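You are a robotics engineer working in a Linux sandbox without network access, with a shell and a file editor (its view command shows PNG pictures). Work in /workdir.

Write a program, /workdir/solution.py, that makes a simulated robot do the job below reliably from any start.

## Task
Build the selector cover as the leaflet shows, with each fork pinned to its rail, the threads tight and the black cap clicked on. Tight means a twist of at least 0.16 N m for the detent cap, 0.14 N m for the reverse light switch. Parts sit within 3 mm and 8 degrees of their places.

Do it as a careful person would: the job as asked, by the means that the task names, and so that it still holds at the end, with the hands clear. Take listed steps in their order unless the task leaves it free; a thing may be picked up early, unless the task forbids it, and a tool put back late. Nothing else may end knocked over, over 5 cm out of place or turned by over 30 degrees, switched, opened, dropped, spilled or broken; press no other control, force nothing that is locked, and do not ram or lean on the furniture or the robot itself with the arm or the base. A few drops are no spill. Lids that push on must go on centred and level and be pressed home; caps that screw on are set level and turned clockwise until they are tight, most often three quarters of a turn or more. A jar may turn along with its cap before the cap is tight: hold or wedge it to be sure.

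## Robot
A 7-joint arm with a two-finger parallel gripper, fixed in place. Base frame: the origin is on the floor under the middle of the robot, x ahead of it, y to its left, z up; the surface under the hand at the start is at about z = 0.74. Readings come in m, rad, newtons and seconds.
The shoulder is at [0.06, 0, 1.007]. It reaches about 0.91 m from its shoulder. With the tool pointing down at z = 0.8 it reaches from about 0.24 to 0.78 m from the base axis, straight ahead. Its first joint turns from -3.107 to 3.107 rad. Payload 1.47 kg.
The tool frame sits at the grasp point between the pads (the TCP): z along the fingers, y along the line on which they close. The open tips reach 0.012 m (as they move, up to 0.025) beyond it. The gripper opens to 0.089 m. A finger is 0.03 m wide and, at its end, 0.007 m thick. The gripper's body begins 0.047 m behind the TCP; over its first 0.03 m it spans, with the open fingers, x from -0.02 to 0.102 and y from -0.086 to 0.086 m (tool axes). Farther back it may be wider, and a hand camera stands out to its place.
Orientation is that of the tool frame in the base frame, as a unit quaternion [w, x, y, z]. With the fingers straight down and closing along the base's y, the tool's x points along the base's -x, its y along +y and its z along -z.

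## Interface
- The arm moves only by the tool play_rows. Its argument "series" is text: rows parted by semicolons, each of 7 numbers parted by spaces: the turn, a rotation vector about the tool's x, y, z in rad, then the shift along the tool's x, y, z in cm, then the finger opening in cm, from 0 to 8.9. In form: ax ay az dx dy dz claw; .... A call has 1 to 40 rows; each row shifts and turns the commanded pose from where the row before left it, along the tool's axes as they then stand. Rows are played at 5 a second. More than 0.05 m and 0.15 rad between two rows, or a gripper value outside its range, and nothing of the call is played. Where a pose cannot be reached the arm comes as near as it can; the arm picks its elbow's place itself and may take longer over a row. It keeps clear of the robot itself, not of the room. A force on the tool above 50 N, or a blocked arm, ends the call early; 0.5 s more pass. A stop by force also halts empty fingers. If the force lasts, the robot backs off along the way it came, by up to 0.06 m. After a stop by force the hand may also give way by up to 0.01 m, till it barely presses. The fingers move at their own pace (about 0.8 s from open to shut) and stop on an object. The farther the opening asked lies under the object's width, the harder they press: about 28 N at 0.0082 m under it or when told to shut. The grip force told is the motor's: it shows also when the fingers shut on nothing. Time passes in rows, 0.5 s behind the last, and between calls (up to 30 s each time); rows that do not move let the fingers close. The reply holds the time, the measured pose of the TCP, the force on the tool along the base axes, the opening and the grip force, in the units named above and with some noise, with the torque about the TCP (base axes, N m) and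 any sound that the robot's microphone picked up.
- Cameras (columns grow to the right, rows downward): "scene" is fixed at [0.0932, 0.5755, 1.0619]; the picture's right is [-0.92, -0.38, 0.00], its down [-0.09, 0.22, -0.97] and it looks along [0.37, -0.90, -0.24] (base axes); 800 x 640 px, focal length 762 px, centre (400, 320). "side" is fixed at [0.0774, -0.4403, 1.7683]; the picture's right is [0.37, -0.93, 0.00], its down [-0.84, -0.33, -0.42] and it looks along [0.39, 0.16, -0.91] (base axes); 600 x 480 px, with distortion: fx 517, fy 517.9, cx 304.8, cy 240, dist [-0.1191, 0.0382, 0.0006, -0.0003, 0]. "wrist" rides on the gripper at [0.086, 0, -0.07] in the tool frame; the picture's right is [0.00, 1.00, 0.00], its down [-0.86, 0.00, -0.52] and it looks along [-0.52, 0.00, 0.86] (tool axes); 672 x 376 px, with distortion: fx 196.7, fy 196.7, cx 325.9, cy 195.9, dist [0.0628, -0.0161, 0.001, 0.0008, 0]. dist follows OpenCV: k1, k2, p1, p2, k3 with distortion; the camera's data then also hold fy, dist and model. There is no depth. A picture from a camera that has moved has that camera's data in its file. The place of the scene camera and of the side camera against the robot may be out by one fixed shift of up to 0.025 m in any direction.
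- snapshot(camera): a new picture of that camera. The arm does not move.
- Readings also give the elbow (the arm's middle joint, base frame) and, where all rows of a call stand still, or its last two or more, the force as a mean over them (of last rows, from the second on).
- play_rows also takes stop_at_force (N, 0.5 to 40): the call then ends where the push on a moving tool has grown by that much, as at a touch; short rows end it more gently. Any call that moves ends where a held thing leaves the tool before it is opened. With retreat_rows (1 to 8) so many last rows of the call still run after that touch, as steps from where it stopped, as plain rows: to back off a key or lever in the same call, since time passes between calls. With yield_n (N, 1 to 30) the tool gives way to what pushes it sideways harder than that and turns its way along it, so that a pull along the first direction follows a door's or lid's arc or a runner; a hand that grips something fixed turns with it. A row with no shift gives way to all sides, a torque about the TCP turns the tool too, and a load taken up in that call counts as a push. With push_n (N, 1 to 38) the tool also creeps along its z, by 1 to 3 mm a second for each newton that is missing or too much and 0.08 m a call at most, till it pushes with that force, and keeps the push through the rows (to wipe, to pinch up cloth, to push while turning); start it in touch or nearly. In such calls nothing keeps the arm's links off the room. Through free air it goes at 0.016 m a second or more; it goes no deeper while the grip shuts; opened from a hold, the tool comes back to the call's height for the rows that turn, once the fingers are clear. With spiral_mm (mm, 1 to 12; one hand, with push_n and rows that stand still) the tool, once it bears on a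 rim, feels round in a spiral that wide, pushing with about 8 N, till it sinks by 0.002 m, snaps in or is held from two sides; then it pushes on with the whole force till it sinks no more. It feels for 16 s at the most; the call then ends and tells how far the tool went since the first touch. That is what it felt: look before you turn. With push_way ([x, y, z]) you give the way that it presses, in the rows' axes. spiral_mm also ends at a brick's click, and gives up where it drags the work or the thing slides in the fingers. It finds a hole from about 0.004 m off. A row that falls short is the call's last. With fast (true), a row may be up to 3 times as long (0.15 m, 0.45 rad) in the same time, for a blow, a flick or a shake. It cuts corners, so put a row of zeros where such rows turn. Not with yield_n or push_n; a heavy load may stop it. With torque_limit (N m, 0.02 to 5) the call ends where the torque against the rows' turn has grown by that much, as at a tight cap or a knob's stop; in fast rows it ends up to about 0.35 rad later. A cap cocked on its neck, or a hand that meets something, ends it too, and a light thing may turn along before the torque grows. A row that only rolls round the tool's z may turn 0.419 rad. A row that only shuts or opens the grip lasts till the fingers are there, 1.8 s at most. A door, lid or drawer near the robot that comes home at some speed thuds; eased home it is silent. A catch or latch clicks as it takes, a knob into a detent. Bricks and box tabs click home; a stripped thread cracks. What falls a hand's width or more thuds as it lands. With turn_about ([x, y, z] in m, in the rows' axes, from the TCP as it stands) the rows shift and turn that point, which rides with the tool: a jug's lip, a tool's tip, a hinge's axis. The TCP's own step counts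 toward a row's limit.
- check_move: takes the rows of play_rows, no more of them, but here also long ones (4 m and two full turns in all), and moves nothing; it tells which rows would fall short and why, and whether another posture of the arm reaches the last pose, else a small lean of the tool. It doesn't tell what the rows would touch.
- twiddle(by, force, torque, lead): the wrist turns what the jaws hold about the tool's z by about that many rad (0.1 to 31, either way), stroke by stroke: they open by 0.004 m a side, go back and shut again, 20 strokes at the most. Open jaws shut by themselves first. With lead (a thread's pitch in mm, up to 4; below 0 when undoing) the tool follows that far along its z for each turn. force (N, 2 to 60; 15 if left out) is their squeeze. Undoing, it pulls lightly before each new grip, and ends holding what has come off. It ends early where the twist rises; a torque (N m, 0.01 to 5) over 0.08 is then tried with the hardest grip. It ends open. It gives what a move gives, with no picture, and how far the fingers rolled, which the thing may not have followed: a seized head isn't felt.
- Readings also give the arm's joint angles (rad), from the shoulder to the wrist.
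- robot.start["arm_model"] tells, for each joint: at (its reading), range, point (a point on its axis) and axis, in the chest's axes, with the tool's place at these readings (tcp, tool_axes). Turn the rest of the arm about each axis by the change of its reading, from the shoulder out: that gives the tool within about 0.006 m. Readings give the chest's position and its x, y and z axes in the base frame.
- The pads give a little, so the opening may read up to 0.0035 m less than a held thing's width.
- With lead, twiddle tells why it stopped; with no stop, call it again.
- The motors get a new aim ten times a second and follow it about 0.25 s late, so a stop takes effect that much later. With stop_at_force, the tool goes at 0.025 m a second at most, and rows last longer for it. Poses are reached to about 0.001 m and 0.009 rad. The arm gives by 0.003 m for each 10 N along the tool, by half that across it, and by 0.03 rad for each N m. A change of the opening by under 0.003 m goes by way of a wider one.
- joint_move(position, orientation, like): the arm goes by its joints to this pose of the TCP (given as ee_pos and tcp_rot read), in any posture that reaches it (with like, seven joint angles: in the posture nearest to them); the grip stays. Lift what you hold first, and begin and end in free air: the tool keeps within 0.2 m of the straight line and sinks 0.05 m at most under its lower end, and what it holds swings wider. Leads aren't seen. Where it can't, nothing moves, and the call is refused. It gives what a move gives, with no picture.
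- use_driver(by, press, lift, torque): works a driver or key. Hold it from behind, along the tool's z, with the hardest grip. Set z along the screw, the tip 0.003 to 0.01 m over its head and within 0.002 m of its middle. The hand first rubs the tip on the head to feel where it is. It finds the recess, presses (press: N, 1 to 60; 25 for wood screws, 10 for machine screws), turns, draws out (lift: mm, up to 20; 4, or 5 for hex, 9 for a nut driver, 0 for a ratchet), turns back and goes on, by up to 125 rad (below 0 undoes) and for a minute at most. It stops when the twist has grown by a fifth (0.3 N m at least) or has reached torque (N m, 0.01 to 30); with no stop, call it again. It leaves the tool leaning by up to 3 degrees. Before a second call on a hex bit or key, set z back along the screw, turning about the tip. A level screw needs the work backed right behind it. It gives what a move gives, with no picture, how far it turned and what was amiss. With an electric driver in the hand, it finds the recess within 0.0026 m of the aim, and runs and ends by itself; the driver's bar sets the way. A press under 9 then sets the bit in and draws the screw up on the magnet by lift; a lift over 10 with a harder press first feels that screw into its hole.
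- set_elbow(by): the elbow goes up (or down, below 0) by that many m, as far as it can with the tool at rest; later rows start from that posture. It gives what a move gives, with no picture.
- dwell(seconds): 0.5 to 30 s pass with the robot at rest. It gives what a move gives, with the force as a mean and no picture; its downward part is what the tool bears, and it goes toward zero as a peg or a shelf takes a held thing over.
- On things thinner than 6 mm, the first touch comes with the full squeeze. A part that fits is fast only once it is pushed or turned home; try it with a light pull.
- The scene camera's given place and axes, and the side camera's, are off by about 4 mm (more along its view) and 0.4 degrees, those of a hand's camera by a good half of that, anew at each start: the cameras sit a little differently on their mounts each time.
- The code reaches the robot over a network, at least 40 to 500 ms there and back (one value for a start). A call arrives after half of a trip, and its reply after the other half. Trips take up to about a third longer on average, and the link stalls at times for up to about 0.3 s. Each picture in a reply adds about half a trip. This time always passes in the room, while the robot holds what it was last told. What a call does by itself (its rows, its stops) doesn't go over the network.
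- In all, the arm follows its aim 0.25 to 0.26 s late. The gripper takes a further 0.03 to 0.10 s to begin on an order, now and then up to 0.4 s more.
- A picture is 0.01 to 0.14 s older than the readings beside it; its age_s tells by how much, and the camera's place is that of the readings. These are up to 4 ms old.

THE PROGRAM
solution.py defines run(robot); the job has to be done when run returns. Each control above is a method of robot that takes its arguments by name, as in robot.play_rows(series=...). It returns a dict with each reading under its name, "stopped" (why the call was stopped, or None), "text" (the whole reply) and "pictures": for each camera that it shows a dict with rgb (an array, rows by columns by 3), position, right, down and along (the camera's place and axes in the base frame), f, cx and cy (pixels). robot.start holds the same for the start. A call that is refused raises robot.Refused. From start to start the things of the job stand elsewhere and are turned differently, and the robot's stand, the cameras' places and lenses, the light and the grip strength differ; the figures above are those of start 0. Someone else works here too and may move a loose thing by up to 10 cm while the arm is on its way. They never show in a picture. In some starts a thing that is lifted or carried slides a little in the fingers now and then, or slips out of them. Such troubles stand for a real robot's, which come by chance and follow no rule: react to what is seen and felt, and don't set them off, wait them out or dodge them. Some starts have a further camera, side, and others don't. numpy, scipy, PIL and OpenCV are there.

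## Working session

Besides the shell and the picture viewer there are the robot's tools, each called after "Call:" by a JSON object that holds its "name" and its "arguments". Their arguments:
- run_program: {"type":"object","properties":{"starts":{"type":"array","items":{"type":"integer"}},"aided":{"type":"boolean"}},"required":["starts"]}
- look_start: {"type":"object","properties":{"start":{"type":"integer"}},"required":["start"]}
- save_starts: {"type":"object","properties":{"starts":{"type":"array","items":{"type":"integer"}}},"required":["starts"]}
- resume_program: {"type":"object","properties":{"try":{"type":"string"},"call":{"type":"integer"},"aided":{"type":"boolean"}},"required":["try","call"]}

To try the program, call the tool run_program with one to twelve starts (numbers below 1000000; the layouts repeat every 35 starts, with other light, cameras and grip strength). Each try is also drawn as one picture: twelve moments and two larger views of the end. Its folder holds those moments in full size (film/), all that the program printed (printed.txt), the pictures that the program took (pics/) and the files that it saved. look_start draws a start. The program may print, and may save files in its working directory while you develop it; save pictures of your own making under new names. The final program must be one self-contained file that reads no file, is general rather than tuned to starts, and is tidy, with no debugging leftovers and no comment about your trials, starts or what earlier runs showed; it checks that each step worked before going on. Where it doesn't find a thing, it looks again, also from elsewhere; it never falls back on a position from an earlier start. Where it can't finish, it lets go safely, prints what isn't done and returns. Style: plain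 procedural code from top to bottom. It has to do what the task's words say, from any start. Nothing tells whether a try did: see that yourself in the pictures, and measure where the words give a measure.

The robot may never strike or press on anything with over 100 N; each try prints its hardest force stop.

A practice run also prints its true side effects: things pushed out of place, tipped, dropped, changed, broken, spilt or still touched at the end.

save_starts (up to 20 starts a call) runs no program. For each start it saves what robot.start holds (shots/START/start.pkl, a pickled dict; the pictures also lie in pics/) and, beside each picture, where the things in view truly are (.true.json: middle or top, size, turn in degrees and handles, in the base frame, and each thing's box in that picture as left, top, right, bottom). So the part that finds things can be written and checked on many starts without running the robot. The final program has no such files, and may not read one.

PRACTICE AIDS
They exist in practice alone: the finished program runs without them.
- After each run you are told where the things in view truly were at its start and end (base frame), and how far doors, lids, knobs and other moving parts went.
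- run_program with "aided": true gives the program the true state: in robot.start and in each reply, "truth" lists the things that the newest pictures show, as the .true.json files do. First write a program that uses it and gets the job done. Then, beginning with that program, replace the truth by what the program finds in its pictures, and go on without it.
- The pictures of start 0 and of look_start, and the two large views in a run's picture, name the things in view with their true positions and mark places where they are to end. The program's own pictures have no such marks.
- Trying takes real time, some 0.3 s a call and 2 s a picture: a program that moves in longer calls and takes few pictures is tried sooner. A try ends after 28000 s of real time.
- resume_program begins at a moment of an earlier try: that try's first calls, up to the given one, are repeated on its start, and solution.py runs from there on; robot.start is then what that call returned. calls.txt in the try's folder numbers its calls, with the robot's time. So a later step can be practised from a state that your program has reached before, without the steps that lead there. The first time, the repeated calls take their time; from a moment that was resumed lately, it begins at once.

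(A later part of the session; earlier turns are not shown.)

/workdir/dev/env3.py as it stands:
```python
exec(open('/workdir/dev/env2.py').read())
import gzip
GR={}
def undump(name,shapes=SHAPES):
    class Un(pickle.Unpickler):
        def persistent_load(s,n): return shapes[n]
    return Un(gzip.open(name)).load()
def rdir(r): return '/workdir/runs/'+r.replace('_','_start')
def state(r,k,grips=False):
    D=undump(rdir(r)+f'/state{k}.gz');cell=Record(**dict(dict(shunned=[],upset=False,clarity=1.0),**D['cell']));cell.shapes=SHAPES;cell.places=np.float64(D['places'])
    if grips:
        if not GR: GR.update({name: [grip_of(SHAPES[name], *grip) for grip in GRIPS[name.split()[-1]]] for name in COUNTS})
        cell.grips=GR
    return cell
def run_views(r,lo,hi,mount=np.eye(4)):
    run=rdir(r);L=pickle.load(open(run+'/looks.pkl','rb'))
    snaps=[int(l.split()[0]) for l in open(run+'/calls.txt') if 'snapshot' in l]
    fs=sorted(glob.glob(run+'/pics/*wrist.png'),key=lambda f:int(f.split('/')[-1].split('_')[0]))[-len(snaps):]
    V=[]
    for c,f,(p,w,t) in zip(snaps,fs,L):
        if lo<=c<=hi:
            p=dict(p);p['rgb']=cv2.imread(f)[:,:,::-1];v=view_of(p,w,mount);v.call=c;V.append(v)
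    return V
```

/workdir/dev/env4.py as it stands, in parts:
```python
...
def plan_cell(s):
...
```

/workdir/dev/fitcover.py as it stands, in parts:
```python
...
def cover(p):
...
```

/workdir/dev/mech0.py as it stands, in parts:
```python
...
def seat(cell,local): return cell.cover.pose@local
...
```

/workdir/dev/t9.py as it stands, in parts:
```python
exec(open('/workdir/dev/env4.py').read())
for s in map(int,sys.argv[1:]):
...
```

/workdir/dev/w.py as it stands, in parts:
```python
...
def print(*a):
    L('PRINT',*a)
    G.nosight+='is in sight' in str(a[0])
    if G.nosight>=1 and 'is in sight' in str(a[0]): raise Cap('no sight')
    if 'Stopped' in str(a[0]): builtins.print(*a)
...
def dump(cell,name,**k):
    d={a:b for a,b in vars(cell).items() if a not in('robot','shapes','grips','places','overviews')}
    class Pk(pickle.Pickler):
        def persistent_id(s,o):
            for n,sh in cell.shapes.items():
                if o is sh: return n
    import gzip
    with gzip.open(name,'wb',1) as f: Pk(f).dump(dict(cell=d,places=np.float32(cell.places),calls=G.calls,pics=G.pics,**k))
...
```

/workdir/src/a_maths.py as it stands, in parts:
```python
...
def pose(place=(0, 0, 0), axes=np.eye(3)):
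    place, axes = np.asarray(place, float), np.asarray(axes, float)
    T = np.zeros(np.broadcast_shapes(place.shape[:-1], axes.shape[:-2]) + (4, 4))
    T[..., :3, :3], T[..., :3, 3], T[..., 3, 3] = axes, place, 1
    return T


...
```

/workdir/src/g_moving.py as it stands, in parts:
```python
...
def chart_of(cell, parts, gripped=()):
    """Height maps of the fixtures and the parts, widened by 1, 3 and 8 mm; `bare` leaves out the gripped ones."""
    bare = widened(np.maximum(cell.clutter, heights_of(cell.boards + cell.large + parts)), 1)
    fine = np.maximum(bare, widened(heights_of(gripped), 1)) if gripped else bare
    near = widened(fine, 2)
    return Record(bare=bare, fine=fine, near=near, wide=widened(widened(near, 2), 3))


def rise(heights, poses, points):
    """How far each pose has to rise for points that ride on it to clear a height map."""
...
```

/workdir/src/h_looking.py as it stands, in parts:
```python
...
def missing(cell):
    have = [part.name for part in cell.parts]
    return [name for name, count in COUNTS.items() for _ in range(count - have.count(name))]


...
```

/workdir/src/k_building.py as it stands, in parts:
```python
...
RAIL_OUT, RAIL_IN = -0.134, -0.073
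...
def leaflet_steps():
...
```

```bash
cd /workdir && cat src/c_shapes.py; sed -n '/^def fit(/,$p' src/d_fitting.py; grep -n "^def " src/a_maths.py src/b_solids.py src/d_fitting.py | cut -d: -f3- | tr '\n' ' '
```

```text
# ---------------------------------------------------------------- the hand

def tip_reach(opening):
    """How far the finger tips stand out beyond the TCP."""
    return (np.sqrt(55 ** 2 - (opening / MM / 2 - 8.9) ** 2) - 29.85) * MM


def hand_pieces(opening):
    """The pads and ribs of the fingers, their links, the gripper's body and the camera."""
    inner, tip = opening / MM / 2, tip_reach(opening) / MM
    pad = [(x, y, z) for x, z in ((-12, 0), (12, 0), (-15, -3), (15, -3), (-15, -45), (15, -45)) for y in (0, 7)]
    rib = [(x, y, z) for x in (-9, 9) for y in (0, 13) for z in (-10, -45)]
    link = [(x, y, z) for x in (-16, 16) for y, z in ((0, -42), (16, -40), (36, -60), (36, -72), (0, -72))]
    fingers = [solid((np.array(part) + [0, inner, tip]) * [1, side, 1], 'hand') for part in (pad, rib, link) for side in (-1, 1)]
    body = [(x * side, y, z) for x, z in ((27, -47), (40, -77), (40, -160)) for side in (-1, 1) for y in (-55, 55)]
    return fingers + [solid(body, 'hand'), box((68, 102), (-22, 22), (-95, -52), 'hand')]


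# ---------------------------------------------------------------- the parts

def cover_pieces():
    """Origin under the middle of the base; the rails run along y and go in from -y."""
    half = [(52, -67.7), (103.8, -58.7), (109.7, -51.5), (109.7, 6), (106, 14), (55.8, 67.8)]
    pieces = [box((-115, 115), (-75, 75), (0, 11.3), 'blue'),
              prism([(s * x, y) for x, y in half for s in (-1, 1)], 11.3, 18.3, 'grey'),
              rod(12.7, (18.3, 29.8), 'grey', (-90, -38)), bore(7.3, (17, 29.8), (-90, -38)),
              rod(10, (18.3, 25.7), 'grey', (90, -38)), rod(4.7, (25.7, 35), 'grey', (90, -38))]
    for s in (-1, 1):
        x = 34 * s
        pieces += [box((x - 15.3, x + 15.3), (-33.3, 11.3), (18.3, 27.3), 'blue'),
                   box((27.8 * s, 47.7 * s), (-61.8, -44.2), (18.3, 53.7), 'grey'),
                   box((20.3 * s, 27.8 * s), (-58.5, -47.5), (18.3, 34.5), 'grey'),
                   box((x - 15, x + 15), (36, 64.2), (18.3, 53.8), 'grey'),
                   rod(10, (53.8, 62), 'grey', (x, 50)), bore(7, (50, 62), (x, 50)),
                   bore(6.2, (-61.8, -44.2), (x, 40), 1), bore(6.2, (36, 64.2), (x, 40), 1),
                   hexagon(5.2, (18.3, 21.6), 'grey', (91.7 * s, 2.1), 30)]
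        for t in (-1, 1):
            pieces += [box((x + 12.85 * t, x + 15.3 * t), (-33.3, 11.3), (27.3, 31), 'blue'),
                       box((x - 12.85, x + 12.85), (-11 + 19.85 * t, -11 + 22.3 * t), (27.3, 31), 'blue'),
                       box((20.3 * s, 27.8 * s), (-53 + 5.5 * t, -53 + 8.8 * t), (18.3, 53.7), 'grey')]
    return pieces


def fork_pieces(radius, paint):
    """Origin under the middle of the hub; the prongs stand at its +y end."""
    centre, radii = 26 + radius, (radius - 5.8, radius - 0.2)
    arc = np.linspace(np.pi, 2 * np.pi, 13)
    bow = [solid([(r * np.cos(a), y, centre + r * np.sin(a)) for r in radii for a in ends for y in (12.2, 17.8)], paint)
           for ends in zip(arc, arc[1:])]
    tips = [box(s * np.array(radii), (12.2, 17.8), (centre, centre + 8.8), paint) for s in (-1, 1)]
    return [box((-12, 12), (-19, 19), (0, 24), paint), box((-7.5, 7.5), (12.2, 17.8), (24, 28), paint),
            bore(6.1, (-19, 19), (0, 12), 1), bore(2.4, (0, 24), (0, -10)), *bow, *tips]


def rail_pieces():
    """Origin on the axis where the head ends; the shaft runs along +y, the pin hole along z."""
    return [rod(6, (0, 108.5), 'steel', along=1), rod(5, (108.5, 115.5), 'steel', along=1),
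            lathe([(6, 115.5), (6, 127), (3.2, 130)], 'steel', along=1), bore(2.5, (-5.7, 5.7), (0, 41)),
            box((-9.8, 9.8), (-7.8, 0), (-8.7, 8.7), 'black'), box((-6, 6), (-17, -7.8), (-8.7, 8.7), 'black'),
            box((-9.8, 9.8), (-24.8, -17), (-8.7, 8.7), 'black')]


def round_pieces():
    """The turned parts by name; each stands on its origin, with its axis along z."""
    return {
        'pin': [lathe([(0.8, 0), (2.3, 4.4), (2.3, 23.5)], 'steel'), rod(6.3, (23.5, 35), 'red')],
        'plunger': [lathe([(1.1, 0), (5.9, 4.9), (5.9, 28)], 'steel'), rod(2.9, (28, 38), 'steel')],
        'spring': [rod(5.2, (0.5, 15.5), 'navy')],
        'cap': [rod(14.3, (0, 18.5), 'gold'), rod(13.9, (18.5, 38), 'gold'), bore(11.3, (0, 18))],
        'breather': [lathe([(9.7, 0), (9.7, 12.9), (8.5, 14.1)], 'black'), bore(5.7, (0, 10))],
        'interlock': [lathe([(5, 9.8), (7, 11), (7, 43), (5, 44.2)], 'gold'),
                      lathe([(3, 0), (5, 2), (5, 9.8)], 'gold'), lathe([(5, 44.2), (5, 52), (3, 54)], 'gold')],
        'switch': [rod(5.5, (0, 10.3), 'steel'), hexagon(13.8, (10.3, 22), 'steel'), rod(9.8, (22, 32.7), 'green'),
                   box((-4.5, -3.5), (-3, 3), (32.7, 40), 'gold'), box((3.5, 4.5), (-3, 3), (32.7, 40), 'gold')]}


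def block(middle, half, heights):
    return box(*[(m - h, m + h) for m, h in zip(middle, half)], heights, 'grey')


def socket(middle, outer, inner, top):
    wall = (outer - inner) / 2
    return [block(middle + s * (inner + wall) * way, half, (10, top))
            for s in (-1, 1) for way, half in ((X[:2], (wall, outer)), (Y[:2], (inner, wall)))]


def cradle(middle, way, top):
    return [block(middle + s * 8.2 * way[:2], 2.7 - 0.7 * way[:2], (10, top)) for s in (-1, 1)]


def board_pieces(s):
    """A parts board with its holders; `s` is 1 for the left board and -1 for the right one."""
    pieces = [block((0, 0), (119.5, 114.2), (0, 10)), rod(8.8, (10, 17.3), 'grey', (-20 * s, 70)),
              rod(2.3, (10, 16), 'grey', (-35 * s, -15)),
              *socket((25 * s, -15), 11.3, 6.5, 22), *socket((85 * s, -15), 7.9, 2.9, 26),
              *cradle((-90 * s, 45), X, 18), *cradle((-90 * s, -30), X, 18)]
    if s > 0:
        return pieces + cradle((9, -80), Y, 21) + cradle((51, -80), Y, 21)
    return pieces + socket((-70, -80), 11.3, 6.5, 21)


def leaflet_pieces():
    """Origin under the middle of the card's lower edge; it leans back toward +y."""
    steps = np.linspace((0, 4), (147, 264), 23)
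    card = [solid([(x, y + t, z) for x in (-210, 210) for y, z in ends for t in (0, 2)], 'grey') for ends in zip(steps, steps[1:])]
    return card + [box((-209, 209), (2, 162), (0, 3), 'grey')]


def all_shapes():
    shapes = {name: shape_of(pieces, 1.5) for name, pieces in round_pieces().items()}
    shapes.update({'big fork': shape_of(fork_pieces(28, 'gold')), 'small fork': shape_of(fork_pieces(22, 'grey')),
                   'rail': shape_of(rail_pieces()), 'cover': shape_of(cover_pieces(), 3),
                   'left board': shape_of(board_pieces(1), 4), 'right board': shape_of(board_pieces(-1), 4),
                   'leaflet': shape_of(leaflet_pieces(), 8)})
    return shapes
def fit(cell, views, thing, play, others=(), reaches=(5, 3, 2, 1.5), mount_play=None):
    """Moves a thing until its edges lie on those in the views; returns the share that does, as a sharp camera would show it.

    `play` is the 6 x 6 covariance of its pose (shift, then turn about its middle, in base axes).
    With `mount_play` the camera's seat on the hand is corrected along with it.
    """
    size = 6 if mount_play is None else 12
    prior = np.zeros((size, size))
    prior[:6, :6] = np.linalg.inv(play)
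    if mount_play is not None:
        prior[6:, 6:] = np.linalg.inv(mount_play)
    moved, support = np.zeros(size), 0.0
    for stage, reach in enumerate(reaches):
        if stage % 2 == 0:
            seen = [(view, seen_edges(cell, view, thing, others)) for view in views]
        found = [match_edges(cell, view, thing, index, reach) for view, index in seen if len(index)]
        if not found:
            return 0.0
        middle = apply(thing.pose, thing.shape.middle)
        J = np.vstack([np.hstack([m.across, np.cross(m.points - middle, m.across), -m.across @ m.eye[:3, :3],
                                  np.cross(m.across, m.points - m.eye[:3, 3]) @ m.eye[:3, :3]])[:, :size] for m in found])
        off, strength, length = (np.concatenate([getattr(m, k) for m in found]) for k in ('off', 'strength', 'length'))
        step = np.zeros(size)
        for width in np.array([0.7, 0.45, 0.3, 0.3]) * reach:
            weight = 0.2 * strength * length / (1 + ((off - J @ step) / width) ** 2) ** 2
            information = prior + J.T @ (J * weight[:, None])
            step = np.linalg.solve(information, J.T @ (weight * off) - prior @ moved)
        moved += step
        thing.pose = nudged(thing.pose, step[:6], middle)
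        if mount_play is not None:
            cell.mount = cell.mount @ pose(step[6:9], turn(step[9:]))
        support = np.sum(length * strength * np.exp(-(off - J @ step) ** 2)) / length.sum() / cell.clarity
        thing.doubt, thing.outline = np.linalg.inv(information)[:6, :6], length.sum()
    return support


def spread(shift, tilt=0.0, yaw=None, lift=None):
    """Covariance of a pose from its likely errors in millimetres and degrees."""
    errors = [shift * MM, shift * MM, (shift if lift is None else lift) * MM,
              tilt * DEG, tilt * DEG, (tilt if yaw is None else yaw) * DEG]
    return np.diag(np.square(errors) + 1e-12)
def unit(v): def wrap(angle): def turn(vector): def turn_of(matrix): def pose(place=(0, 0, 0), axes=np.eye(3)): def axes_from(z, x): def inverse(T): def apply(T, points): def shifted(T, by): def turned(T, vector, about): def heading(angle): def bearing(v): def gap_between(A, B): def circle(radius, sides=24): def solid(corners, paint): def prism(outline, low, high, paint): def box(xs, ys, zs, paint): def lathe(profile, paint, at=(0, 0), along=2): def rod(radius, ends, paint, at=(0, 0), along=2): def hexagon(radius, ends, paint, at=(0, 0), phase=0): def bore(radius, ends, at=(0, 0), along=2): def depth_in(shape, points): def edges_of(hull, spacing): def skin_of(hull, spacing): def shape_of(pieces, spacing=2.0): def hidden_by(shape, points, eye): def view_of(picture, opening, mount=np.eye(4)): def draw(view, canvas, corners, value): def project(view, points): def eye_of(cell, view): def pixels_of(cell, view, points): def sample(image, pixels, smooth=True): def in_sight(cell, view, points, things): def facing_edges(shape, eye): def seen_edges(cell, view, thing, others): def match_edges(cell, view, thing, index, reach): def nudged(T, step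, about): def fit(cell, views, thing, play, others=(), reaches=(5, 3, 2, 1.5), mount_play=None): def spread(shift, tilt=0.0, yaw=None, lift=None): 
```

```bash
cd /workdir && sed -n '/^def map_bench/,$p' src/e_finding.py; sed -n 1,14p src/e_finding.py;  grep -n "^def " src/e_finding.py | head -20 | cut -d: -f2- | tr '\n' ' '
```

```text
def map_bench(cell, views):
    """Where parts may lie (points on the bench and the boards), and a height map of the bulky things and walls around them."""
    covered = height_at(widened(heights_of(cell.boards + cell.large), 3), grid(5)) > TABLE
    along, depth, _ = np.moveaxis(apply(inverse(cell.bench), grid(5)), -1, 0)
    bulky = (np.minimum(tone_plan(cell, views), tone_plan(cell, views, 0.05))[WOOD] < 0.5) & ~covered & (depth > 0.08)
    bulky = cv2.morphologyEx(np.uint8(bulky), cv2.MORPH_OPEN, cv2.getStructuringElement(cv2.MORPH_ELLIPSE, (21, 21)))
    clutter = cv2.resize(np.uint16(np.where((abs(along) > 0.69) | (depth > 0.67), 500, 70 * bulky)), (SIDE, SIDE), interpolation=cv2.INTER_NEAREST)
    places = grid(3).reshape(-1, 3)
    along, depth, _ = apply(inverse(cell.bench), places).T
    places = places[(abs(along) < 0.57) & (depth > -0.012) & (depth < 0.52) & (height_at(widened(clutter, 12), places) == TABLE)]
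    over, near = (height_at(widened(heights_of(cell.boards), by), places) > TABLE for by in (0, 12))
    return np.vstack([places[~over], places[near] + 0.01 * Z]), clutter


# ---------------------------------------------------------------- finding things

WOOD, GREY, BLACK, GOLD, RED, BLUE, GREEN = range(7)
SHOWS_AS = {'grey': (0.4, 1, 0.6, 0, 0, 0.1, 0), 'steel': (0.6, 1, 0.6, 0.1, 0, 0.1, 0),
            'black': (0.1, 0.5, 1, 0, 0, 0.1, 0), 'gold': (0.3, 0.1, 0.2, 1, 0, 0, 0),
            'red': (0, 0, 0, 0, 1, 0, 0), 'navy': (0.1, 0.2, 0.3, 0, 0, 1, 0), 'green': (0, 0, 0.1, 0, 0, 0, 1)}
COUNTS = {'pin': 2, 'switch': 1, 'spring': 2, 'cap': 2, 'big fork': 1, 'interlock': 1,
          'rail': 2, 'small fork': 1, 'breather': 1, 'plunger': 2}
UNSURE = 101
CORNER, SIDE = np.array([-0.9, -1.0, 0]), 2000


def logs_of(view): def tones_of(view): def backdrop_of(cell, view): def cues_of(cell, view): def grid(step): def heights_of(things): def height_at(heights, points): def widened(heights, by): def tone_plan(cell, views, height=0.005): def likely_spots(plan, shape, depth, count): def distinct(rated, count, shift, angle): def thing_at(cell, name, T): def middle_of(thing): def nearest_views(cell, views, point, count, things=()): def find_fixture(cell, views, plan, name, count): def best_views(cell, views, points, things, count=4): def odd_patches(cell, views, places, things): def rests_of(name): def lookalikes(thing): def cues_near(cell, view, pixels, moves): 
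```

```bash
cd /workdir && sed -n '/^def nearest_views/,/^def find_fixture/p; /^def best_views/,/^def find_bench/p' src/e_finding.py
```

```text
def nearest_views(cell, views, point, count, things=()):
    near = sorted(views, key=lambda view: np.linalg.norm(view.stated[:3, 3] - point))
    return list(islice((view for view in near if in_sight(cell, view, point[None], things)[0]), count))


def find_fixture(cell, views, plan, name, count):
def best_views(cell, views, points, things, count=4):
    """For each view, the points of which it is one of the nearest clear views."""
    far = np.array([np.linalg.norm(points - view.stated[:3, 3], axis=1) for view in views], np.float32)
    for view, row, near in zip(views, far, far <= np.minimum(np.sort(far, 0)[:2 * count][-1], 0.5)):
        near[near] = in_sight(cell, view, points[near], things)
        row[~near] = np.inf
    return np.isfinite(far) & (far <= np.sort(far, 0)[:count][-1])


def odd_patches(cell, views, places, things):
    """Small groups of the places over which something stands out that is none of the things, the largest first.

    Each has its nearest views, and for each paint the spots in space at which it shows.
    """
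    table, masks, found = np.array(list(SHOWS_AS.values())).T, [view.free.copy() for view in views], []
    for view, mask in zip(views, masks):
        for thing in [thing for thing in things if thing.name in COUNTS]:
            for piece in thing.shape.solids:
                draw(view, mask, apply(inverse(eye_of(cell, view)) @ thing.pose, piece.corners), 0)
    for height in (0.006, 0.016, 0.028):
        points = places + height * Z
        chosen = best_views(cell, views, points, things)
        votes, paints = np.zeros(len(places)), np.zeros((len(places), len(SHOWS_AS)))
        for view, mask, index in zip(views, masks, chosen):
            pixels = pixels_of(cell, view, points[index])
            (tone, seen), free = sample(cues_of(cell, view), pixels, False).T[:2], sample(cv2.erode(mask, np.ones((7, 7))), pixels, False)
            votes[index] += np.select([seen > UNSURE, seen < UNSURE], [free, -1.5])
            paints[index] += table[tone]
        found.append((places[votes > 1], points[votes > 1], (paints / np.maximum(chosen.sum(0), 1)[:, None])[votes > 1]))
    (places, points, paints), patches = map(np.concatenate, zip(*found)), []
    _, numbers, sizes = np.unique(places[:, :2] // 0.024, axis=0, return_inverse=True, return_counts=True)
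    for inside in (numbers == number for number in np.argsort(-sizes) if sizes[number] > 3):
        near = nearest_views(cell, views, points[inside].mean(0), 3, things)
        spots = {paint: points[inside & (shows > (0.55 if paint == 'black' else 0.45))] for paint, shows in zip(SHOWS_AS, paints.T)}
        if len(near) > 1:
            patches.append(Record(places=np.unique(places[inside], axis=0), views=near, spots=spots))
    return patches


def rests_of(name):
    """The usual ways in which a part rests, as turns about its x and its y."""
    rests = [(-1, 0), (-1, 90), (-5, 0), (5, 0)] if name == 'rail' else [(0, 0)] if 'fork' in name else [(0, 0), (90, 0)]
    return [turn(pitch * DEG * X) @ turn(roll * DEG * Y) for pitch, roll in rests]


def lookalikes(thing):
    """Other poses in which the part would fill nearly the same space."""
    if thing.name == 'rail':
        hinge, head = unit(np.cross(thing.pose[:3, 1], Z)), apply(thing.pose, -0.012 * Y)
        return [turned(thing.pose, pitch * DEG * hinge, head) @ pose(0 * Y, turn(roll * Y)) for pitch in (0, 4, 8) for roll in (0, np.pi / 2)][1:]
    turns = {'cap': [X * np.pi], 'plunger': [X * np.pi],
             'breather': [X * np.pi, X * np.pi / 2, -X * np.pi / 2, Y * np.pi / 2, -Y * np.pi / 2]}.get(thing.name, [])
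    about = 0.016 * Z if thing.name == 'plunger' else thing.shape.middle
    return [thing.pose @ turned(pose(), vector, about) for vector in turns]


def cues_near(cell, view, pixels, moves):
    """The cues at each of the pixels, moved on by each of the moves."""
    height, width = view.free.shape
    starts = np.int32(pixels[:, 0].clip(0, width - 1) + 0.5) + width * np.int32(pixels[:, 1].clip(0, height - 1) + 0.5)
    return cues_of(cell, view).view(np.uint32).take(starts[:, None] + moves, mode='clip')[..., None].view(np.uint8)


def moves_of(cell, view, point, shifts):
    """By how many pixels, counted row by row, each of the shifts moves a point."""
    return np.int32((pixels_of(cell, view, point + shifts) - pixels_of(cell, view, point)).round() @ [1, view.free.shape[1]])


def paint_match(cell, views, shape, poses, shifts):
    """How well the views show a shape's paints, for each pose moved by each small shift."""
    spots, middle = np.random.default_rng(0).permutation(len(shape.skin))[:30], apply(poses.mean(0), shape.middle)
    core = (shape.skin[spots, 0] - 0.0015 * shape.skin[spots, 1]) @ poses[:, :3, :3].transpose(0, 2, 1) + poses[:, None, :3, 3]
    tables, sums = np.uint16(10 * np.array([SHOWS_AS[paint] for paint in shape.paints[spots]])), 0
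    for view in views:
        moves = moves_of(cell, view, middle, shifts)
        for pixels, table in zip(pixels_of(cell, view, core).transpose(1, 0, 2), tables):
            cues = cues_near(cell, view, pixels, moves)
            sums += table.take(cues[..., 0]) * (cues[..., 1] + np.float32(85))
    return sums / (3400 * len(spots) * len(views))


def edge_match(cell, views, shape, poses, shifts):
    """How well the views show a shape's edges, for each pose moved by each small shift."""
    index = np.random.default_rng(0).permutation(len(shape.edges))[:450 if shape.smooth.mean() > 0.3 else 180]
    place, stretch, *faces = shape.edges[index].transpose(1, 0, 2)
    middle, edges, outline = apply(poses.mean(0), shape.middle), 0, 5
    for view in views:
        seen = inverse(eye_of(cell, view)) @ poses
        starts, ends = (points @ seen[:, :3, :3].transpose(0, 2, 1) + seen[:, None, :3, 3] for points in (place, place + stretch))
        one, other = (inverse(seen)[:, :3, 3] @ normal.T > np.sum(place * normal, 1) for normal in faces)
        k, e = np.nonzero(np.where(shape.smooth[index], one != other, one | other))
        here, ahead = project(view, starts[k, e]), project(view, ends[k, e])
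        (u, v), length = unit(ahead - here).T, sample(view.free, here, False) * np.minimum(np.linalg.norm(ahead - here, axis=1), 3)
        cues = cues_near(cell, view, here, moves_of(cell, view, middle, shifts))
        for channel, weight in ((2, v * v - u * u), (3, -2 * u * v)):
            sums = sparse.csr_array((np.float32(weight * length / 127), (k, np.arange(len(k)))), (len(poses), len(k)))
            edges += sums @ (cues[..., channel] - np.float32(127))
        outline += np.bincount(k, length, len(poses))[:, None]
    return edges / outline


def match(cell, views, shape, poses, shifts, floor=0.0):
    """Each pose at its best shift, with its merit; `floor` gives the paints a say where the edges are still off."""
    merits = np.sqrt(paint_match(cell, views, shape, poses, shifts)) * (floor + edge_match(cell, views, shape, poses, shifts))
    return merits.max(1), shifted(poses, shifts[merits.argmax(1)])


def mark_of(cell, name):
    """The paint by which a part is best told, and a spot that has it."""
    shape = cell.shapes[name]
    paint, spot = {'rail': ('black', (0, -12, 0)), 'pin': ('red', (0, 0, 29)), 'switch': ('green', (0, 0, 27))}.get(
        name, (shape.paints[0], (0, 0, 12) if 'fork' in name else shape.middle / MM))
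    return paint, np.array(spot) * MM


def jiggled(cell, views, shape, poses, step, count, floor=0.0):
    """For each pose the best of small shifts and turns, with its merit."""
    shifts, turns = np.random.default_rng(len(poses)).normal(0, step, (2, count, 3)) * (np.arange(count) > 0)[:, None]
    swings = pose(shape.middle, turn(1.5 * turns / shape.radius)) @ pose(-shape.middle)
    merits, tried = match(cell, views, shape, (np.array(poses)[:, None] @ swings).reshape(-1, 4, 4), shifts, floor)
    best = merits.reshape(-1, count).argmax(1) + count * np.arange(len(poses))
    return list(zip(merits[best], tried[best]))


def usual_poses(cell, name, patches):
    """Tries a part's rests, turned every way, on each patch that shows its paint; returns poses with their merit."""
    shape, rated, (paint, spot) = cell.shapes[name], [], mark_of(cell, name)
    for rest in rests_of(name):
        corners = (shape.corners - spot) @ rest.T
        upright = name in round_pieces() and rest[2, 2] == 1
        count = (12 if name == 'switch' else 1) if upright else int(np.clip(2 * np.pi * abs(corners[:, :2]).max() / 0.005, 16, 110))
        axes = turn(np.outer(np.arange(count) * 2 * np.pi / count, Z)) @ rest
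        for patch in [patch for patch in patches if len(patch.spots[paint])]:
            middle = patch.places.mean(0)
            merits, poses = match(cell, patch.views, shape, pose(middle - axes @ spot - corners[:, 2].min() * Z, axes), patch.places - middle)
            rated += [(merits[k], poses[k]) for k in np.argsort(-merits)[:4]]
    return rated


def any_poses(cell, name, patches):
    """Tries a part turned anyhow on the patches that show most of its paint; returns poses with their merit."""
    shape, rated, (paint, spot) = cell.shapes[name], [], mark_of(cell, name)
    axes = Rotation.random(300 if name in round_pieces() else 4000 if name == 'rail' else 1500, 0).as_matrix()
    axes = axes_from(axes[..., 2], X) if name in round_pieces() else axes
    lowest = (axes[:, 2] @ (shape.corners - spot).T).min(1)
    axes, lowest = axes[lowest > -0.06], lowest[lowest > -0.06]
    for patch in sorted(patches, key=lambda patch: -len(patch.spots[paint]))[:4]:
        spots = patch.spots[paint][::1 + len(patch.spots[paint]) // 100]
        if len(spots) > 2:
            middle = spots.mean(0)
            poses = pose(middle - axes @ spot, axes)
            merits = paint_match(cell, patch.views, shape, poses, spots - middle) * (spots[:, 2] + lowest[:, None] > TABLE - 0.006)
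            best = list(zip(merits.max(1), shifted(poses, (spots - middle)[merits.argmax(1)])))
            for step, count, floor in ((0.004, 40, 0.5), (0.003, 20, 0.25), (0.002, 10, 0.1), (0.0015, 5, 0)):
                best = jiggled(cell, patch.views, shape, [T for _, T in distinct(best, count, 0.008, 0.4)], step, 16, floor)
            rated += best
    return rated


def weigh(cell, views, thing, others, play):
    """Fits a part to its nearest views and rates it; `merit` is 0.45 or more where it is right."""
    near = nearest_views(cell, views, middle_of(thing), 4, others)
    thing.merit = thing.evidence = 0
    support = fit(cell, near, thing, play, others, reaches=(4, 3, 2, 1.5)) if len(near) > 1 else 0
    if support:
        thing.merit = support * np.sqrt(paint_match(cell, near, thing.shape, thing.pose[None], np.zeros((1, 3))).item())
        thing.evidence = (support - 0.3) * thing.outline / len(near)
    return thing.merit


def best_twin(cell, views, thing, others, play):
    """Weighs a part, and returns it or the lookalike of it that the views bear out better."""
    if weigh(cell, views, thing, others, play) < 0.3:
        return thing
    twins = [Record(**vars(thing) | {'pose': T}) for T in lookalikes(thing)]
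    twins = [twin for twin in twins if weigh(cell, views, twin, others, play) > 0.8 * thing.merit]
    return stood_up(cell, views, max([thing] + twins, key=lambda twin: twin.evidence), others)


def stood_up(cell, views, thing, others):
    """The part standing squarely on the bench or a board, if the views bear that out nearly as well."""
    axis = thing.pose[:3, 2] * np.sign(thing.pose[2, 2])
    T = turned(thing.pose, unit(np.cross(axis, Z)) * np.arccos(min(axis[2], 1)), middle_of(thing))
    low = apply(T, thing.shape.corners)[:, 2].min() - TABLE
    sink = min(low, low - 0.01, key=abs)
    if thing.name == 'rail' or axis[2] < np.cos(25 * DEG) or abs(sink) > 0.003:
        return thing
    square = Record(**vars(thing) | {'pose': shifted(T, -sink * Z)})
    return square if weigh(cell, views, square, others, spread(1.5, 0, 3, 0)) > 0.87 * thing.merit else thing


def overlap(one, other):
    """Whether a good share of the smaller of two things lies within the other, or hard by it."""
    small, large = sorted((one, other), key=lambda thing: thing.shape.radius)
    points = apply(inverse(large.pose) @ small.pose, small.shape.skin[::5, 0])
    return np.mean(depth_in(large.shape, points).max(1) > -0.001) > 0.3


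def fits_of(cell, views, name, rated, others):
    """Fits a part to the best of the rated poses that other things leave free."""
    shape, better = cell.shapes[name], []
    for _, T in distinct(rated, 24, 0.01, 0.5):
        near = nearest_views(cell, views, apply(T, shape.middle), 3, others)
        if near and not any(overlap(thing_at(cell, name, T), other) for other in others):
            better += jiggled(cell, near, shape, [T], 0.0018, 40)
    return [best_twin(cell, views, thing_at(cell, name, T), others, spread(3, 12)) for _, T in distinct(better, 5, 0.008, 0.5)]


def find_parts(cell, views, places, wanted, others, fits=()):
    """Finds as many of the wanted parts (a list of names) on the places as it can; also returns the patches left over."""
    wanted, found, fits = list(wanted), [], list(fits)
    places = np.column_stack([places[:, :2], np.maximum(places[:, 2], height_at(heights_of([cell.cover]), places))])
    for search, least in ((usual_poses, 0.5), (any_poses, 0.5), (None, 0.38)):
        if search:
            known = widened(heights_of([thing for thing in others + found if thing is not cell.cover]), 4)
            patches = odd_patches(cell, views, places[height_at(known, places) <= places[:, 2]], others + found)
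        for name in [name for name in COUNTS if name in wanted]:
            if search:
                fits += fits_of(cell, views, name, search(cell, name, patches), others + found)
            for thing in sorted(fits, key=lambda thing: -thing.merit):
                if thing.name == name and name in wanted and thing.merit > least and not any(overlap(thing, other) for other in found):
                    wanted.remove(name)
                    found.append(thing)
            taken = widened(heights_of(found), 6)
            patches = [patch for patch in patches if np.mean(height_at(taken, patch.places) > TABLE) < 0.8]
        places = np.vstack([places[:0]] + [patch.places for patch in patches])
    return found, patches


def find_bench(cell, views):
```

```bash
cd /workdir && cp -r src tmp/src_bak6 && cat dev/env4.py dev/mkcells.py dev/ed.py; head -c 1500 dev/env.py; ls tmp | head -80 | tr '\n' ' '
```

```text
exec(open('/workdir/dev/env3.py').read())
def plan_cell(s):
    d=pickle.load(gzip.open(f'/workdir/tmp/cells/{s}.gz'))
    cell=Record(clarity=1,shunned=[],model=d['model'],claw=WIDE,mount=d['mount'],shapes=SHAPES,held=None,parts=[],bench=d['bench'],leads=[],clutter=d['clutter'])
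    F={n:thing_at(cell,n,T) for n,T in d['fix'].items()}
    cell.cover=F['cover'];cell.large=[F['cover'],F['leaflet']];cell.boards=[F['left board'],F['right board']]
    for n,T,m in pickle.load(open(f'/workdir/tmp/found/{s}.pkl','rb')):
        cell.parts.append(thing_at(cell,n,T));cell.parts[-1].merit=m
    if not GR: GR.update({name: [grip_of(SHAPES[name], *grip) for grip in GRIPS[name.split()[-1]]] for name in COUNTS})
    cell.grips=GR
    return cell
def tiltof(T): return np.arccos(np.clip(T[2,2],-1,1))/DEG
def rad(p): return np.linalg.norm((middle_of(p)-SHOULDER)[:2])
def desc(p): return '%s(t%.0f r%.2f)'%(p.name,tiltof(p.pose),rad(p))
exec(open('/workdir/dev/env2.py').read())
import gzip
for s in map(int,sys.argv[1:]):
    if not os.path.exists(f'/workdir/tmp/found/{s}.pkl'): continue
    cell,V=mock(s)
    d=dict(fix={t.name:t.pose for t in cell.large+cell.boards},bench=cell.bench,clutter=cell.clutter,mount=cell.mount,model=cell.model)
    pickle.dump(d,gzip.open(f'/workdir/tmp/cells/{s}.gz','wb',1))
import glob,re
def sub(a,b,n=1):
    hits=[f for f in sorted(glob.glob('/workdir/src/*.py'))+['/workdir/dev/w.py'] if a in open(f).read()]
    assert len(hits)==1,(a[:60],hits); s=open(hits[0]).read(); assert s.count(a)==n,(a[:60],s.count(a)); open(hits[0],'w').write(s.replace(a,b))
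def put(code,after=None):
    """replace the function(s) of the same name, or insert after the named function"""
    for fn in re.split(r'\n\n\n(?=def |@)',code.strip('\n')):
        name=re.search(r'def (\w+)',fn).group(1)
        for key in (name,after):
            pat=re.compile(r'^(@cache\n)?def %s\(.*?(?=\n\n\n|\n?\Z)'%key,re.S|re.M)
            hits=[f for f in sorted(glob.glob('/workdir/src/*.py')) if pat.search(open(f).read())]
            if hits:
                s=open(hits[0]).read();m=pat.search(s)
                s=s[:m.start()]+fn+s[m.end():] if key==name else s[:m.end()]+'\n\n\n'+fn+s[m.end():]
                open(hits[0],'w').write(s);break
        else: raise Exception('no place for '+name)
        after=name
def drop(name):
    pat=re.compile(r'\n\n\n(@cache\n)?def %s\(.*?(?=\n\n\n|\n?\Z)'%name,re.S)
    f=[f for f in sorted(glob.glob('/workdir/src/*.py')) if pat.search(open(f).read())][0]
    s=open(f).read();open(f,'w').write(pat.sub('',s,1))
import sys,glob,json,pickle,time,os
sys.path.insert(0,'/workdir');sys.path.insert(0,'/workdir/dev')
for _f in sorted(glob.glob('/workdir/src/*.py')): exec(compile(open(_f).read(),_f,'exec'))
np.set_printoptions(precision=4,suppress=True,linewidth=200)
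from tools_montage import montage
from tools_truth import truth
import cam as _cam
def pkview(path,opening=0.0887):
    r=pickle.load(open(path,'rb')); return view_of(list(r['pictures'].values())[0],opening)
def fview(path,opening=0.0887): return view_of(_cam.load(path),opening)
def survey(s):
    d=pickle.load(open(f'/workdir/runs/008_start{s}/survey.pkl','rb'))
    fs=sorted(glob.glob(f'/workdir/runs/008_start{s}/pics/*wrist.png'))[1:]
    out=[]
    for f,(tag,p,_,_,claw) in zip(fs,d['views']):
        p=dict(p);p['rgb']=cv2.imread(f)[:,:,::-1];v=view_of(p,0.0887);v.tag=tag;out.append(v)
    return out
def overlay(cell,view,things,scale=3,pad=15,others=(),box_=None,col=(0,0,255),draw=True):
    px=np.vstack([pixels_of(cell,view,apply(t.pose,t.shape.corners)) for t in things])
    h,w=view.rgb.shape[:2]
    x0,y0=np.clip(px.min(0)-pad,0,[w-2,h-2]).astype(int);x1,y1=np.clip(px.max(0)+pad,[x0+2,y0+2],[w,h]).astype(int)
    if box_: x0,y0,x1,y1=box_
    im=cv2.resize(np.ascontiguousarray(view.rgb[y0:y1,x0:x1,::-1]),None,fx=scale,fy=scale,interpolation=cv2.INTER_CUBIC)
    for t in things if draw else []:
        idx=seen_edges(cell,view,t,[o for o in list(things)+list(others) if o is not t])
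        if not len(idx): continue
    a.png b.png b0.png b1.png boards.pkl c.png c1.py c2.py c3.py c4.py c5.py cal23.pkl cal7.pkl cells cfg.py coverpar.pkl coverpar2.pkl e.py e1.py e2.py e3.py e4.py e5.py e6.py e7.py fix.pkl found g1.py held.pkl hyp.pkl l1.py l2.py leaf.pkl m0.png m1.png m10.png m11.png m15.png m2.png m21.png m26.png m4.png m_any.png m_both.png mounts.pkl o1 o1.txt o2 o2.txt p1.py p1.txt p2.txt partpar.pkl q.py r1.py src_bak1 src_bak2 src_bak3 src_bak4 src_bak5 src_bak6 t7a.txt t7b.txt 
```

```bash
cd /workdir && ls runs | sed 's/_start.*//' | sort | uniq -c | tr '\n' ' '; grep -l "cover is not where" runs/*/log.txt; grep -h "cover moved" runs/0[23]*/log.txt | sed -E 's/.*moved \[ *([-0-9.]+) +([-0-9.]+) .*/\1 \2/' | awk '{d=sqrt($1*$1+$2*$2); if(d>2) print d}' | sort -n | tail -5; cat > dev/mkinit.py <<'E'
exec(open('/workdir/dev/env4.py').read())
os.makedirs('/workdir/tmp/init',exist_ok=True)
places=None
for s in range(35):
    rs=[r for r in sorted(glob.glob('/workdir/runs/03*_start*/state0.gz')) if int(r.split('start')[1].split('/')[0])%35==s]
    cell=None
    for r in rs[::-1]:
        c=state(r.split('/')[-2].replace('_start','_'),0)
        if not missing(c): cell=c;break
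    src='run'
    if cell is None: cell=plan_cell(s if s not in(24,25) else s+35);src='plan'
    d=dict(fix={t.name:t.pose for t in cell.large+cell.boards},bench=cell.bench,clutter=cell.clutter,model=cell.model,parts=[(p.name,p.pose) for p in cell.parts])
    pickle.dump(d,gzip.open(f'/workdir/tmp/init/{s}.gz','wb',1))
    chart=chart_of(cell,[])
    print(s,src,missing(cell),[round(1000*rise(chart.wide,(cell.cover.pose@st.seat@pose(RAIL_OUT*Y))[None],SHAPES['rail'].skin[:,0][SHAPES['rail'].skin[:,0,1]<0.1])[0]) for st in leaflet_steps()[2:4]],end=' | ')
E
python dev/mkinit.py
```

```text
      1 003       1 004       1 005       1 006       3 007      12 008       1 009       1 010       1 011       1 012       1 013       1 014       1 015       2 016      12 017      12 018       2 019       1 020       1 021       1 022       1 023       1 024       8 025       1 026      10 027       7 028       7 029      10 030      10 031 runs/019_start18/log.txt
runs/025_start23/log.txt
runs/027_start11/log.txt
runs/027_start16/log.txt
runs/027_start4/log.txt
28.5297
0 plan [] [-31, -31] | 1 plan [] [-8, -21] | 2 plan [] [-31, -31] | 3 plan [] [-21, -21] | 4 plan [] [-31, -31] | 5 plan [] [-31, -31] | 6 plan [] [-31, -31] | 7 plan [] [-31, -31] | 8 plan [] [-31, -31] | 9 plan [] [-31, -31] | 10 run [] [-31, -31] | 11 plan [] [-21, -21] | 12 plan ['small fork'] [-8, -10] | 13 plan ['small fork'] [-31, -31] | 14 plan [] [-21, -8] | 15 plan [] [-31, -31] | 16 plan ['switch'] [-31, -31] | 17 run [] [-21, -21] | 18 run [] [-31, -31] | 19 run [] [-31, -31] | 20 run [] [-31, -31] | 21 run [] [-21, -21] | 22 run [] [-31, -31] | 23 plan [] [-21, -21] | 24 run [] [-5, -21] | 25 run [] [-21, -21] | 26 run [] [-31, -21] | 27 run [] [-31, -31] | 28 run [] [-21, -21] | 29 run [] [-31, -31] |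 30 run [] [-21, -5] | 31 run [] [-31, -31] | 32 run [] [-31, -31] | 33 run [] [68, 91] | 34 plan [] [-31, -31] | 
```

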